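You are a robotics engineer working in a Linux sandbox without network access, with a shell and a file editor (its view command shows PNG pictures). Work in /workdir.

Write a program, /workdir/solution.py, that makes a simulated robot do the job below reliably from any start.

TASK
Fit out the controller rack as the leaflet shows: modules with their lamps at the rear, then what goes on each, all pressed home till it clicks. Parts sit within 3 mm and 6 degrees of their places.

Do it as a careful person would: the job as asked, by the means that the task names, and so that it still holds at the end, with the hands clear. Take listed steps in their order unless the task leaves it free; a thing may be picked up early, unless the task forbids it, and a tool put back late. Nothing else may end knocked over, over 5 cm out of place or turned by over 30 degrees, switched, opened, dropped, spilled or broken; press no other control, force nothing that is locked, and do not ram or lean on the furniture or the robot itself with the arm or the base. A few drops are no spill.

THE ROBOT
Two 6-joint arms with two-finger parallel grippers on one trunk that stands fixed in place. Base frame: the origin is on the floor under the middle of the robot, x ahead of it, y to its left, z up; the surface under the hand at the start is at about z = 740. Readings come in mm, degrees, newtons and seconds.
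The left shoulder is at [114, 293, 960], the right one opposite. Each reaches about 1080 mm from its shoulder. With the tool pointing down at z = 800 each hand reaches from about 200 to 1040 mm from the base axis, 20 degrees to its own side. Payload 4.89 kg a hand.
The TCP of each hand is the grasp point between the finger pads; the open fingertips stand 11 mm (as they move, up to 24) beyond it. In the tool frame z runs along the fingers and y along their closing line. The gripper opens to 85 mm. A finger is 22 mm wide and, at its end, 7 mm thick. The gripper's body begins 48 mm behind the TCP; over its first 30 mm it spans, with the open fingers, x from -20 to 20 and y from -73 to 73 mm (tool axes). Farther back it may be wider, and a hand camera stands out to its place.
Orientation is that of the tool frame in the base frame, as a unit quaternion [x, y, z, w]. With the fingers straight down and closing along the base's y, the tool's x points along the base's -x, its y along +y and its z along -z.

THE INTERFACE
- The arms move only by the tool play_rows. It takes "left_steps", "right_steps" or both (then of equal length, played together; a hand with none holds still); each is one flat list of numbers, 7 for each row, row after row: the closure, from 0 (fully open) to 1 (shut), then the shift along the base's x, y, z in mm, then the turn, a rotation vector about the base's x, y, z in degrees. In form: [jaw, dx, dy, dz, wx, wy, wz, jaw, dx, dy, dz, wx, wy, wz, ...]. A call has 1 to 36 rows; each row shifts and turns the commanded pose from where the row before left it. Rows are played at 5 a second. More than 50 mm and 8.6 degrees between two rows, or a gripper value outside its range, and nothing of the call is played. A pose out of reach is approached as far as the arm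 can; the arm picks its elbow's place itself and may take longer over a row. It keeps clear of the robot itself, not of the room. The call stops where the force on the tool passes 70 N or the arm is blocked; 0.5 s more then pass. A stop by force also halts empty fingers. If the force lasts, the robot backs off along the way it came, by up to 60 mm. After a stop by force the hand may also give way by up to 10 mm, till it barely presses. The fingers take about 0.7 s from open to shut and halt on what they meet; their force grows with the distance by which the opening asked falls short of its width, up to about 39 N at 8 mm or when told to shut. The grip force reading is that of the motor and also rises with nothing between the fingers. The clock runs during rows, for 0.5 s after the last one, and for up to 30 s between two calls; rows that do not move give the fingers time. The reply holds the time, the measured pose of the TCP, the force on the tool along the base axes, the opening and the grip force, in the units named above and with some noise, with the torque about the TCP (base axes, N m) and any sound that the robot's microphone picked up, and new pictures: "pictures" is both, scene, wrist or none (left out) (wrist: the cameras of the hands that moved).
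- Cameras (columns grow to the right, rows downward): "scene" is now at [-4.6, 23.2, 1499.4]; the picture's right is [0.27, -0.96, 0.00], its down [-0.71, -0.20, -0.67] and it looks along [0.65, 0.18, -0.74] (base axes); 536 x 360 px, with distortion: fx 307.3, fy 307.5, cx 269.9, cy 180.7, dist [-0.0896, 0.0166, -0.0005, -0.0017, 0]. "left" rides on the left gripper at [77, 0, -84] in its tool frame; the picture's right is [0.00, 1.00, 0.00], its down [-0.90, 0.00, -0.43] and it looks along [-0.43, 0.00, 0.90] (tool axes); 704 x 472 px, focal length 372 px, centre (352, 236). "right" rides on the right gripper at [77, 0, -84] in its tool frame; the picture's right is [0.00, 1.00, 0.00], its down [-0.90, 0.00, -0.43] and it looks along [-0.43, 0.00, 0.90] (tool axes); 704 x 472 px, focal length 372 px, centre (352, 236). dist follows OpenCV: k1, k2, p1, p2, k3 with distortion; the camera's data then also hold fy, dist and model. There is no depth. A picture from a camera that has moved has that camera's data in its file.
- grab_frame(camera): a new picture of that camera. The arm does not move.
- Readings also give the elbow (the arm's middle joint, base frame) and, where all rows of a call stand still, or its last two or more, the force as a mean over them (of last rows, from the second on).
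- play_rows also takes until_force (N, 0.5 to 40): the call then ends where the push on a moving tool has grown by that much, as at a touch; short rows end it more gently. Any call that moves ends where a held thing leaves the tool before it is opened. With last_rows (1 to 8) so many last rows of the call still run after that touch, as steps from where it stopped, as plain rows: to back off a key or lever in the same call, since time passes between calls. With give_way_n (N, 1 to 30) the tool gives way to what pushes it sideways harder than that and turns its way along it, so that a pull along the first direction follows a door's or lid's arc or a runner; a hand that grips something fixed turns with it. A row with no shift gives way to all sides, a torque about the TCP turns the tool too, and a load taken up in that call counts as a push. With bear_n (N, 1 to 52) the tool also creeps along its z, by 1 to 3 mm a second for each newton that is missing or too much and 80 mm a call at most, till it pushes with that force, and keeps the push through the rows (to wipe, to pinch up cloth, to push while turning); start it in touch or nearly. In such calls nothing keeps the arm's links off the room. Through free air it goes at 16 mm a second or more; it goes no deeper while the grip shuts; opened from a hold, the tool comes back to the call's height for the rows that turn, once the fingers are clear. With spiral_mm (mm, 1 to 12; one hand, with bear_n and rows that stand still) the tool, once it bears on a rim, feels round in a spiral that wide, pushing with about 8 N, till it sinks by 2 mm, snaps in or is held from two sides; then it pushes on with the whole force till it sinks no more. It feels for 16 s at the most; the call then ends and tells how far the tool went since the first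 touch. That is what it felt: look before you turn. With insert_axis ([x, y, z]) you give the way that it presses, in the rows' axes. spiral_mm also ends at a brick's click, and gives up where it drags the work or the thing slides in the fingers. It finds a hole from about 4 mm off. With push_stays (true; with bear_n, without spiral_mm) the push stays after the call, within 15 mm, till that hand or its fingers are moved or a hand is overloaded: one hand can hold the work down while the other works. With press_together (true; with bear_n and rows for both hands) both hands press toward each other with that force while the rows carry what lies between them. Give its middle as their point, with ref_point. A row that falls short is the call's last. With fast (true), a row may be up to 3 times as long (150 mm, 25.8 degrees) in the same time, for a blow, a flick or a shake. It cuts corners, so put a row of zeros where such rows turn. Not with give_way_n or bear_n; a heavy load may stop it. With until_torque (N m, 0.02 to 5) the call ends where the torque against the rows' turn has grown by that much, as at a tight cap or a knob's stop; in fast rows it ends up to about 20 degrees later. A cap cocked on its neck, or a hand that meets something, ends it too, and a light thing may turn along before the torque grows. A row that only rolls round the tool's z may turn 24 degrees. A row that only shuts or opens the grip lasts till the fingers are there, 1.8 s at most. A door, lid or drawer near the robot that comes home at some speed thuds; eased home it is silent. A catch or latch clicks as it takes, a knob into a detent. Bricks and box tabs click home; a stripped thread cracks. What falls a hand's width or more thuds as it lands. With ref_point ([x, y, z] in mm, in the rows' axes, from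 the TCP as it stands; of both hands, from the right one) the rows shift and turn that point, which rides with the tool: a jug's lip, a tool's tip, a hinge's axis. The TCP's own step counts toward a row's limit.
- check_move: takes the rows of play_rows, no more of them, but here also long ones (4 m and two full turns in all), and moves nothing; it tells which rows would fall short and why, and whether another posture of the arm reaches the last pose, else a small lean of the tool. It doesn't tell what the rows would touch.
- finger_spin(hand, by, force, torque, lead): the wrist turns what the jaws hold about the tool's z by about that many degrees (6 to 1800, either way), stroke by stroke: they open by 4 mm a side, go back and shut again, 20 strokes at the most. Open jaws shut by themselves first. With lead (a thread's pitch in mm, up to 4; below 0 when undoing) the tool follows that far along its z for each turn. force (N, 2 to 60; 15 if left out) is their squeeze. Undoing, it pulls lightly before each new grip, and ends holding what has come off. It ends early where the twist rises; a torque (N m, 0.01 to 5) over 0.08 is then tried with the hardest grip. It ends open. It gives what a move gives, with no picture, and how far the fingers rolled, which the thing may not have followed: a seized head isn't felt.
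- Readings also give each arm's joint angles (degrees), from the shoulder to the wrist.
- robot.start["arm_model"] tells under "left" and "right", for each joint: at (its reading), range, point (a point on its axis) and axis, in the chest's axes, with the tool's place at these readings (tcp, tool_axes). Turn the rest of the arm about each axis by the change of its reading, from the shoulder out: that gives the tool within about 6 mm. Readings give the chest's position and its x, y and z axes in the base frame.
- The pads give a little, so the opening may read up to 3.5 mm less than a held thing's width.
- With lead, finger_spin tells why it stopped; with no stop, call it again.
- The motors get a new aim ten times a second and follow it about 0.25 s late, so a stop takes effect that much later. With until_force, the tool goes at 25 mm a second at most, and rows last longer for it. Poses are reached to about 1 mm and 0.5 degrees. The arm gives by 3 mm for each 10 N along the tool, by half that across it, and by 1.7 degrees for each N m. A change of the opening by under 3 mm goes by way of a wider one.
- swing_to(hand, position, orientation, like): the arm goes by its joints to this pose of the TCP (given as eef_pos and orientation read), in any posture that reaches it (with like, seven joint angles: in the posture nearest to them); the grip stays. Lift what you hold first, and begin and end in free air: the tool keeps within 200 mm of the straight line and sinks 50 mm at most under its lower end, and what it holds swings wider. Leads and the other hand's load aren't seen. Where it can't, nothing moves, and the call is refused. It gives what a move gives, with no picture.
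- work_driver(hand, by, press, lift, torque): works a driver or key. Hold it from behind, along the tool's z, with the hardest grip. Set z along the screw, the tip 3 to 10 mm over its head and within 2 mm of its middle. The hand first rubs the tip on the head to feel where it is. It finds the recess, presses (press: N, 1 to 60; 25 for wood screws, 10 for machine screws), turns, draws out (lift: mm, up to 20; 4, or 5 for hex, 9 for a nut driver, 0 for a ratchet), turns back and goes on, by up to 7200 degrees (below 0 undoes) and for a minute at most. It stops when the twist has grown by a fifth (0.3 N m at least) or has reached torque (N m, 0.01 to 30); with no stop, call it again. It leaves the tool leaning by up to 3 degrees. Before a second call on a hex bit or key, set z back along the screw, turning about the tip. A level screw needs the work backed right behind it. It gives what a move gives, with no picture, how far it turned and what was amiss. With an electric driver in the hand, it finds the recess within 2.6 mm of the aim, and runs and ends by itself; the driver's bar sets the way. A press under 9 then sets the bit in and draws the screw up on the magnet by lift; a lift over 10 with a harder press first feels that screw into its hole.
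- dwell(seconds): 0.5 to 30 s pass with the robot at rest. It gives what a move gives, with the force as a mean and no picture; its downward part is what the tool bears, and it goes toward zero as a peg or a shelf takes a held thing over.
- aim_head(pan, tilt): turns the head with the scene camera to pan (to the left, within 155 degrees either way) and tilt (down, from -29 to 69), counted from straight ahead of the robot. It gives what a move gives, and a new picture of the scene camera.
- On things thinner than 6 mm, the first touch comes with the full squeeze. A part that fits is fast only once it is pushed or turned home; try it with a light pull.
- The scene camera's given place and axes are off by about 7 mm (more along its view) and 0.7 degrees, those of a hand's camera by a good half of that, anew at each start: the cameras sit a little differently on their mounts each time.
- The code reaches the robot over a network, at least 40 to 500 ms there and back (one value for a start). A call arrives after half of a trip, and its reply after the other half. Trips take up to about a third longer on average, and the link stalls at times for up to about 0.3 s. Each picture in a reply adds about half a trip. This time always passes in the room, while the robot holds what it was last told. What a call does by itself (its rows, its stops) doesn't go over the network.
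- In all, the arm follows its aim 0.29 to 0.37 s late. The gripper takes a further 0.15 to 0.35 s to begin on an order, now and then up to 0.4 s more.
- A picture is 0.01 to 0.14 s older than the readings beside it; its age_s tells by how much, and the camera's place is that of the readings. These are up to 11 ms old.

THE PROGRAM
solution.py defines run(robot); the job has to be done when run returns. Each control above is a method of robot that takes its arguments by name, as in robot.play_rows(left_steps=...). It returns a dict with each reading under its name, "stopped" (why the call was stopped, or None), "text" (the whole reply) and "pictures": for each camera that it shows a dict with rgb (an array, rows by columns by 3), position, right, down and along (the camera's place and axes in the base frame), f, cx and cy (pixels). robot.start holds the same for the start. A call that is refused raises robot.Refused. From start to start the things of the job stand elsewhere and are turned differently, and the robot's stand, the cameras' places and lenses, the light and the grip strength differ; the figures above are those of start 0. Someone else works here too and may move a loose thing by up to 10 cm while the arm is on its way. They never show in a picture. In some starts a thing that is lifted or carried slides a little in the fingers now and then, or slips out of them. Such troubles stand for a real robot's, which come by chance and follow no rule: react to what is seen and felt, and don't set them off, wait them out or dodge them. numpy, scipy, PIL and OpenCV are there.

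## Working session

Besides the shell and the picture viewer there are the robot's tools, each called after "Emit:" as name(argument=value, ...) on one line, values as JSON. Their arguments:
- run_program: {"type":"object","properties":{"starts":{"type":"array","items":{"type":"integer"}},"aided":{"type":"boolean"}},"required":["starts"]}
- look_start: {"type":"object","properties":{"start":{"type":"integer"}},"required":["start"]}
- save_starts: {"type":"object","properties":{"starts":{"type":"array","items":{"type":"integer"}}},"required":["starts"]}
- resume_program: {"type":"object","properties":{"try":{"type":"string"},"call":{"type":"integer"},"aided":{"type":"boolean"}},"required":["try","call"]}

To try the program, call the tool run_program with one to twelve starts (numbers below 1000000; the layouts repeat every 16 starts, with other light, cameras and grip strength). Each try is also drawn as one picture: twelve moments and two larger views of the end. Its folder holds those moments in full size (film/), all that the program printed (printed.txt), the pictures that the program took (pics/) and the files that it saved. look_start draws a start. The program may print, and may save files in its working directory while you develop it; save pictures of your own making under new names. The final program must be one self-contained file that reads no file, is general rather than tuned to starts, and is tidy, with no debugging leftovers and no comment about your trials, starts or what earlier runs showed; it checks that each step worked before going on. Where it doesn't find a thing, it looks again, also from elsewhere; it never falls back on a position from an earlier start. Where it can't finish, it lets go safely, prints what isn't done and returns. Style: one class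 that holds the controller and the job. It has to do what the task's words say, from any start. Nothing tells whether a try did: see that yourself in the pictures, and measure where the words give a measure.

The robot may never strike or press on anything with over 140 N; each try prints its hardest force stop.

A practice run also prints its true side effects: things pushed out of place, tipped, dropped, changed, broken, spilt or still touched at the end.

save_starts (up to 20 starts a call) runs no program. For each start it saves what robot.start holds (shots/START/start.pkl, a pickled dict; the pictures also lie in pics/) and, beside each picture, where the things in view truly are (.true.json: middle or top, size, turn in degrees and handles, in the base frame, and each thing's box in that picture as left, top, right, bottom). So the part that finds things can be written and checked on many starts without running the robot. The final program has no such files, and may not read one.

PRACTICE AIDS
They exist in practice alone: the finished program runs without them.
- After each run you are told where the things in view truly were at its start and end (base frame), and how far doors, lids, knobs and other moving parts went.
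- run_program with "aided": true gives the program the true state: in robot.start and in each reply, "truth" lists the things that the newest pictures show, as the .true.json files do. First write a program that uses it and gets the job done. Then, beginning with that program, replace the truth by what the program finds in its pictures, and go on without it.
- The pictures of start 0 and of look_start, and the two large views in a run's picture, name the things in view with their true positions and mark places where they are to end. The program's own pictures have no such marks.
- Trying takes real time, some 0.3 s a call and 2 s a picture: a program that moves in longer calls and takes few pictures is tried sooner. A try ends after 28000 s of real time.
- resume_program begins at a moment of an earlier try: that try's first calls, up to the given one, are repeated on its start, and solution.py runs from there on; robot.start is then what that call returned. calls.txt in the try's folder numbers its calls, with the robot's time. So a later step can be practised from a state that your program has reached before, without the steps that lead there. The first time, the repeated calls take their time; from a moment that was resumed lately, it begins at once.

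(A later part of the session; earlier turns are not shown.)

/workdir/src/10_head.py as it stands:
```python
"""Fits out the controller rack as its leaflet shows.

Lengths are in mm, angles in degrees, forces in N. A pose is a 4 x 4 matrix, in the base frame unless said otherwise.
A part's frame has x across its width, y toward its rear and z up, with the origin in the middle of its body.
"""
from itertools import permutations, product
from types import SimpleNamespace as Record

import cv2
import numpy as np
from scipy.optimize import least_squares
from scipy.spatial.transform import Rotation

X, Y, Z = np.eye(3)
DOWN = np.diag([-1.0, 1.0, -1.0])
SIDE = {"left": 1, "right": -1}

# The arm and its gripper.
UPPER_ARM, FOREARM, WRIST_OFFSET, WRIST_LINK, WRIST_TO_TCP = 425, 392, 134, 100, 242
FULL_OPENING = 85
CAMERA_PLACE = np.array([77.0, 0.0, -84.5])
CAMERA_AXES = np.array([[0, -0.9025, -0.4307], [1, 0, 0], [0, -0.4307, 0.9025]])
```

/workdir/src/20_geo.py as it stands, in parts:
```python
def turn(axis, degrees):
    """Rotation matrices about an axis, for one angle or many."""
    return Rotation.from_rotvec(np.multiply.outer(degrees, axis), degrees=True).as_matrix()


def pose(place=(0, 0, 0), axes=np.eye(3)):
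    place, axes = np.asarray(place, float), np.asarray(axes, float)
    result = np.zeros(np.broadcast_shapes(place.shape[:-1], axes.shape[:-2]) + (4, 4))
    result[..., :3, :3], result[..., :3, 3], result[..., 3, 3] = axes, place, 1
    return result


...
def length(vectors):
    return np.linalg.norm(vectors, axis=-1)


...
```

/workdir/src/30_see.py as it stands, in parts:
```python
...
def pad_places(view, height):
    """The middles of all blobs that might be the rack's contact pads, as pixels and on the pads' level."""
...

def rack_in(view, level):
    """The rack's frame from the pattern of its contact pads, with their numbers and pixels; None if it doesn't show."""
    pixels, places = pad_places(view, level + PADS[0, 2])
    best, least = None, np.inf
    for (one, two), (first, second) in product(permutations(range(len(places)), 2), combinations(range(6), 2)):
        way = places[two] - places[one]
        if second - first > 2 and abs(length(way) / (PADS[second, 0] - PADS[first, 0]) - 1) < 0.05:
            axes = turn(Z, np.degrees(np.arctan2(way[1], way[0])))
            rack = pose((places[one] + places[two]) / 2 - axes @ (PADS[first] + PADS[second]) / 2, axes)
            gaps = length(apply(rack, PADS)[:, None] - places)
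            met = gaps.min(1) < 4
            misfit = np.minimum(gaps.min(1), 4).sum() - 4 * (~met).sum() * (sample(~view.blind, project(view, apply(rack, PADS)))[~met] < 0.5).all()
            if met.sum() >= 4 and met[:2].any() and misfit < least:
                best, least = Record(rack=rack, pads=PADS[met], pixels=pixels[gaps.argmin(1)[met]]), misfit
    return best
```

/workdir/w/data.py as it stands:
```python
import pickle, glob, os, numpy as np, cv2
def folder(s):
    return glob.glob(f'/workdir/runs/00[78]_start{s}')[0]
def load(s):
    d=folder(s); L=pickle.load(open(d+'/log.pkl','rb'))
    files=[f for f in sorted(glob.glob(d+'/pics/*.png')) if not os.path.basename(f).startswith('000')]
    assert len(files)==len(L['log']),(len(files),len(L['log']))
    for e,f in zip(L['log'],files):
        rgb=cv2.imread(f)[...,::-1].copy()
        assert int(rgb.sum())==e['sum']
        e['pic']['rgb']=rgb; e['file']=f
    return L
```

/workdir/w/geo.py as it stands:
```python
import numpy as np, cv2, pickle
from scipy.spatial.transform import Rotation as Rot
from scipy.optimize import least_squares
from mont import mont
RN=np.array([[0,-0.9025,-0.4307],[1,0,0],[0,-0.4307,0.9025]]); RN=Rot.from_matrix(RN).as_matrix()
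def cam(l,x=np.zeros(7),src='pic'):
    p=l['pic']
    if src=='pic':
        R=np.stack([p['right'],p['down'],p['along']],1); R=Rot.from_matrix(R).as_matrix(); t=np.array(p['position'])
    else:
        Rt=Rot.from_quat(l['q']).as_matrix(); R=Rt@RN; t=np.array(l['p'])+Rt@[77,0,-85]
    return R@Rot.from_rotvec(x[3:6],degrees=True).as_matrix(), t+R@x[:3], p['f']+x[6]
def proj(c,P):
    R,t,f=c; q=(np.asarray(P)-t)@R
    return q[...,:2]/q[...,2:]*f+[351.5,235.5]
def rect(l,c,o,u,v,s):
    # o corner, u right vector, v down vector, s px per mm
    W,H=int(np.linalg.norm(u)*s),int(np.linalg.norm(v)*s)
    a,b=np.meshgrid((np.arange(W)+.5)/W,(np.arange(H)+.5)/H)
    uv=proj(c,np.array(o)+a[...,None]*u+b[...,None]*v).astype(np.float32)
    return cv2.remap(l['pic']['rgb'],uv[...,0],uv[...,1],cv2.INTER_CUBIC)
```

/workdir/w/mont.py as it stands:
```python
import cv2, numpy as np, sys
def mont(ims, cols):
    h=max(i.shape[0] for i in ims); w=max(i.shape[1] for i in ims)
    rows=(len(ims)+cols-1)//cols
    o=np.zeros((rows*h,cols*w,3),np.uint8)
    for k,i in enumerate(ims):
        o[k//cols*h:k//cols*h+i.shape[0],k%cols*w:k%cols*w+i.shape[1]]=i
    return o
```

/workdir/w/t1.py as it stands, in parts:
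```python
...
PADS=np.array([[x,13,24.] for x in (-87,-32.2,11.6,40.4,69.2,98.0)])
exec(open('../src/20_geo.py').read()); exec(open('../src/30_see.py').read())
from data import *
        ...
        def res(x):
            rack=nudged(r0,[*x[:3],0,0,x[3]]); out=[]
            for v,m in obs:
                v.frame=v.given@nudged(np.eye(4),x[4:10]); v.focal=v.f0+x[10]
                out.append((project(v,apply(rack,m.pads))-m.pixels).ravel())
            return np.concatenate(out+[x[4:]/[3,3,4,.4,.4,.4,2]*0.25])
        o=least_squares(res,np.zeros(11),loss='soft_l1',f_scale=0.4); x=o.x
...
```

View /workdir/w/a.png

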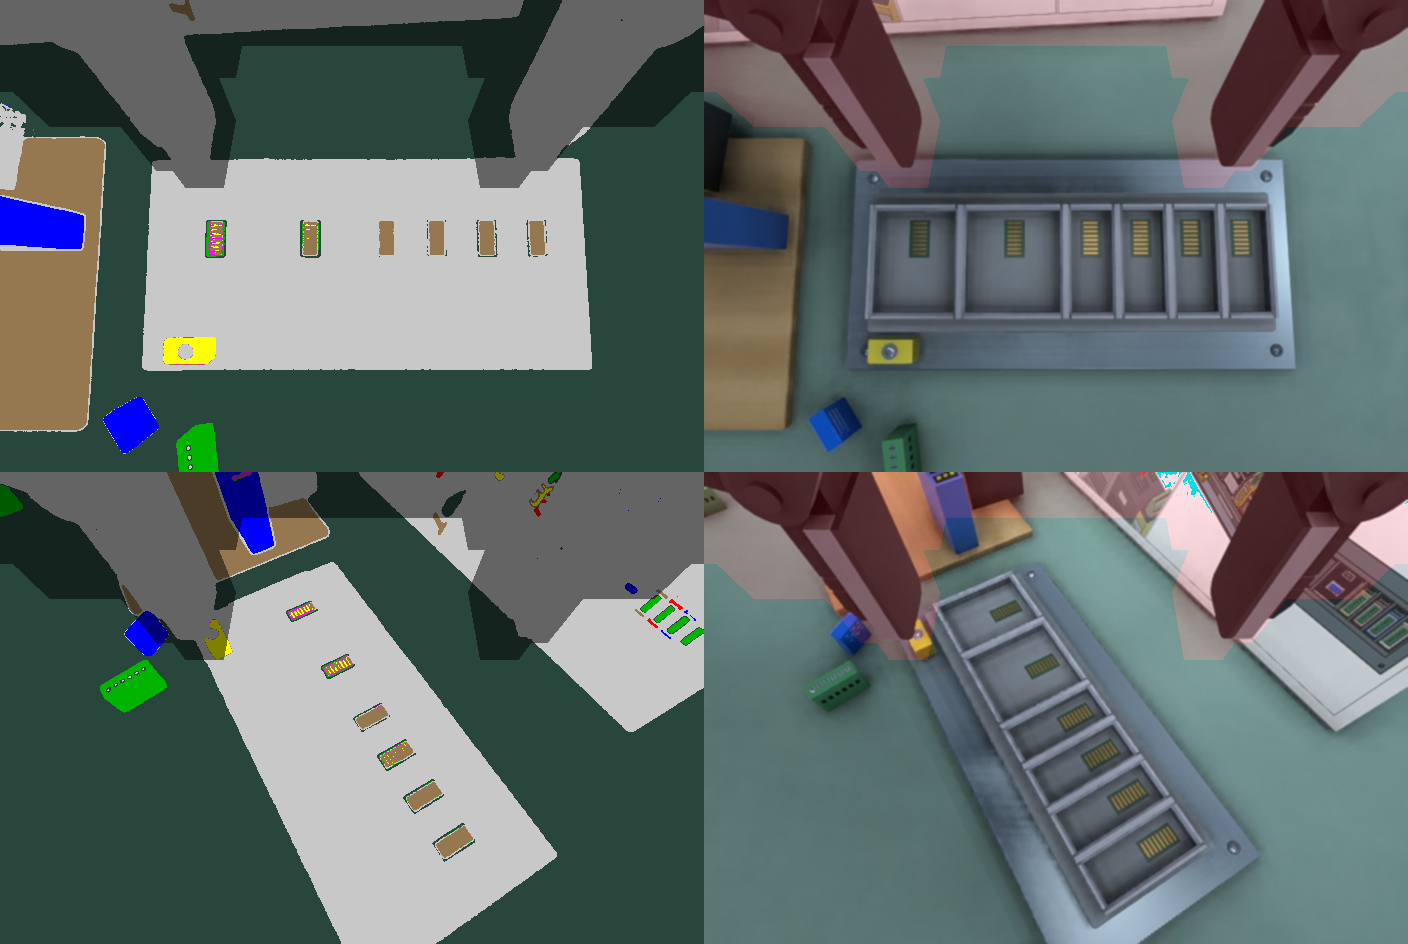

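```bash
cd /workdir; python - <<'EOF'
s=open('src/30_see.py').read()
i=s.index('def rack_in')
s=s[:i]+'''def rack_in(view, level):
    """The rack's frame from the pattern of its contact pads, with the pads met and their pixels; None if not seen."""
    pixels, places = pad_places(view, level + PADS[0, 2])
    best, least = None, np.inf
    for (one, two), (first, last) in product(permutations(range(len(places)), 2), [(0, 5), (0, 4), (1, 5)]):
        way = (places[two] - places[one]) / (PADS[last, 0] - PADS[first, 0])
        if abs(length(way) - 1) < 0.13:
            expected = places[one] + np.outer(PADS[:, 0] - PADS[first, 0], way)
            gaps = length(expected[:, None] - places)
            met, misfit = gaps.min(1) < 2.5, np.minimum(gaps.min(1), 2.5).sum()
            if met.sum() >= 5 and misfit < least:
                axes = turn(Z, np.degrees(np.arctan2(way[1], way[0])))
                best, least = Record(rack=pose(expected.mean(0) - axes @ PADS.mean(0), axes), pads=PADS[met],
                                     pixels=pixels[gaps.argmin(1)[met]]), misfit
    return best
'''
open('src/30_see.py','w').write(s)
EOF
cd w; sed -i 's/x\[4:\]\/\[3,3,4,.4,.4,.4,2\]\*0.25/x[4:]\/[3,3,8,.4,.4,.4,1]*0.2/' t1.py; python t1.py
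```

```text
0 r [6, 6, 6, 6, 6] err [-0.06 -0.3  -0.37] yaw -89.86 rms 0.14 [ 0.9 -1.5  2.3  0.   0.1 -0.1  0.5]
0 l [6, 6, 6, 6] err [-0.22 -0.33  0.56] yaw -89.89 rms 0.16 [ 2.   2.  -1.6  0.   0.4  0.   0.5]
1 r [6, 6, 6, 6, 6] err [ 0.21  0.54 -0.98] yaw -90.04 rms 0.16 [ 3.5  2.3 -0.5  0.6  0.2 -0.3  0.4]
1 l [6, 6, 6, 6] err [-0.11  0.61 -0.36] yaw -89.67 rms 0.14 [ 1.4 -0.5 -4.1 -0.2 -0.  -0.1  0.2]
2 r [6, 6, 6, 6, 6] err [ 0.27 -0.21 -1.07] yaw -90.04 rms 0.15 [-3.8  3.  -2.  -0.2  0.1  0.2  0.2]
2 l [6, 6, 6, 6] err [ 0.25 -0.79 -0.11] yaw -89.99 rms 0.10 [ 1.  -0.6  1.3  0.2  0.3 -0.4  0.3]
3 r [6, 6, 6, 6, 6] err [-0.24  0.18 -0.89] yaw -90.19 rms 0.18 [ 0.3 -0.7 -2.2 -0.2 -0.1  0.2  0.8]
3 l [6, 6, 6, 6] err [-0.06  0.45 -0.34] yaw -89.88 rms 0.08 [-1.8 -0.6  6.8 -0.3 -0.5 -0.2  0. ]
4 r [5, 6, 6, 6, 6] err [ 0.14 -0.27 -1.17] yaw -89.89 rms 0.17 [ 3.4 -0.6 -1.5  0.5  0.  -0.2 -0.1]
4 l [6, 6, 6, 6] err [-0.28 -0.5   0.17] yaw -89.52 rms 0.16 [ 0.1  0.2  7.   0.2  0.1 -0.4  0.3]
5 r [6, 6, 6, 6, 6] err [ 0.06 -0.04 -1.2 ] yaw -89.81 rms 0.17 [-2.3 -2.1 -1.4 -0.  -0.1 -0.2  0.5]
5 l [6, 6, 6, 6] err [ 0.14  0.29 -0.38] yaw -89.65 rms 0.19 [ 1.1  1.8 13.   0.2  0.7 -0.1  0.8]
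6 r [6, 6, 6, 6, 6] err [-0.09  0.35 -0.62] yaw -89.90 rms 0.12 [-1.   0.4  4.4 -0.3 -0.2 -0.5  0. ]
6 l [6, 6, 6, 6] err [-0.42  0.21 -0.28] yaw -90.04 rms 0.19 [ 3.7 -0.2 -3.4  0.4 -0.  -0.4  0.4]
7 r [6, 6, 6, 6, 6] err [-0.22  0.22 -1.48] yaw -89.89 rms 0.16 [-2.2 -3.6  6.8 -0.1 -0.5 -0.2  0.5]
7 l [6, 6, 6, 6] err [0.36 0.58 0.56] yaw -89.78 rms 0.13 [ 2.5  1.1  5.4  0.5  0.  -0.1  0.5]
8 r [6, 6, 6, 6, 6] err [-0.22 -0.55 -1.47] yaw -89.92 rms 0.15 [-2.   4.5  1.1  0.2 -0.  -0.   0.2]
8 l [6, 6, 6, 6] err [-0.49 -0.77 -0.85] yaw -89.96 rms 0.10 [ 1.3  1.2 11.2  0.2 -0.1 -0.1  0. ]
9 r [6, 6, 6, 6, 6] err [ 0.13  0.96 -1.68] yaw -90.08 rms 0.24 [-0.1  0.1  2.  -0.  -0.  -0.4  0.4]
9 l [6, 6, 6] err [0.84 0.53 0.46] yaw -89.62 rms 0.15 [-0.7  2.1  4.8 -0.2  0.6 -0.2  0.3]
10 r [6, 6, 6, 6, 6] err [-0.28 -0.21 -1.2 ] yaw -90.21 rms 0.20 [ 0.2 -0.6 -2.1  0.3 -0.3  0.3  0.3]
10 l [6, 6, 6, 6] err [-0.95 -0.06  0.18] yaw -89.85 rms 0.18 [-1.6  0.9 -0.7 -0.1  0.   0.2  0.3]
11 r [6, 6, 6, 6, 6] err [-0.25  0.52 -1.53] yaw -90.07 rms 0.18 [-2.9 -4.  -4.3 -0.1  0.  -0.1  0.7]
11 l [6, 6, 6, 6] err [-0.59  0.66  0.39] yaw -89.81 rms 0.16 [ 0.7 -1.   0.9 -0.4 -0.1 -0.7  0.4]
12 r [6, 6, 6, 6, 6] err [ 0.52 -0.07 -1.08] yaw -89.92 rms 0.13 [ 0.5  4.9 -2.5  0.2 -0.3  0.3  0.4]
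12 l [6, 6, 6, 6] err [ 0.29 -0.34 -0.03] yaw -89.93 rms 0.14 [-0.1  4.8 -2.3  0.4  0.   0.1  0.3]
13 r [6, 6, 6, 6, 6] err [ 0.65  0.07 -0.71] yaw -90.10 rms 0.14 [-1.1 -0.9  2.5 -0.1 -0.5 -0.2  0.4]
13 l [6, 6, 6, 6] err [ 0.81 -0.24 -0.1 ] yaw -89.88 rms 0.10 [-2.8 -1.6 -4.3  0.1  0.1  0.2  0.3]
14 r [6, 6, 6, 6, 6] err [-0.33  0.03 -1.1 ] yaw -90.22 rms 0.20 [-1.4 -0.9 -2.   0.3  0.3  0.2  0.1]
14 l [6, 6, 6, 6] err [-0.4   0.49  0.07] yaw -90.00 rms 0.19 [-1.6 -1.   8.5  0.1 -0.  -0.1  0.5]
15 r [6, 6, 6, 6, 6] err [-0.57  0.1  -1.5 ] yaw -90.12 rms 0.16 [ 2.3 -2.1 -1.  -0.4  0.2 -0.1  0. ]
15 l [6, 6, 6, 6] err [-0.58  0.29  0.06] yaw -90.02 rms 0.13 [ 1.3  3.4  2.   0.3  0.7 -0.1  0.4]
```

```bash
cd /workdir/w; cat > t3.py <<'EOF'
from geo import *
L=pickle.load(open('../runs/003_start0/log.pkl','rb'))
if isinstance(L,dict): L=L['log']
X=np.array([1.73,1.45,-1.8,-0.1,0.42,0.04,0.8])
parts=[('term',[572,199,759],-54,(12,34,22)),('term',[715,206,751],-42,(12,34,22)),('term',[425,389,751],104,(12,34,22)),('conn',[505,131,759],-47,(14,24,22)),('cart',[688,1,751],148,(22,10,22))]
ims=[]
for n,c,yaw,sz in parts:
    R=Rot.from_euler('z',yaw,degrees=True).as_matrix(); c=np.array(c,float); sz=np.array(sz)
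    faces=[(R[:,2],R[:,1],R[:,0],sz[2])]+([(s*R[:,0],s*R[:,1],-R[:,2],sz[0]) for s in(1,-1)] if n!='cart' else [(s*R[:,1],s*R[:,0],-R[:,2],sz[1]) for s in (1,-1)])
    for nrm,u,v,t in faces:
        best=None
        for l in L:
            cm=cam(l,X); d=cm[1]-c; uv=proj(cm,c)
            if not(30<uv[0]<670 and 190<uv[1]<450): continue
            q=d@nrm/(d@d)
            if best is None or q>best[0]: best=(q,l,cm)
        im=rect(best[1],best[2],c+nrm*t/2-u*21-v*15,u*42,v*30,10)[...,::-1].copy()
        im[150,::4]=255; im[::4,210]=255
        for k in range(-15,16,5): im[np.clip(150+k*10,0,299),:8]=255; im[:8,210+k*10]=255
        ims.append(im)
cv2.imwrite('a.png',mont(ims,3))
EOF
python t3.py
```

```text
(no output)
```

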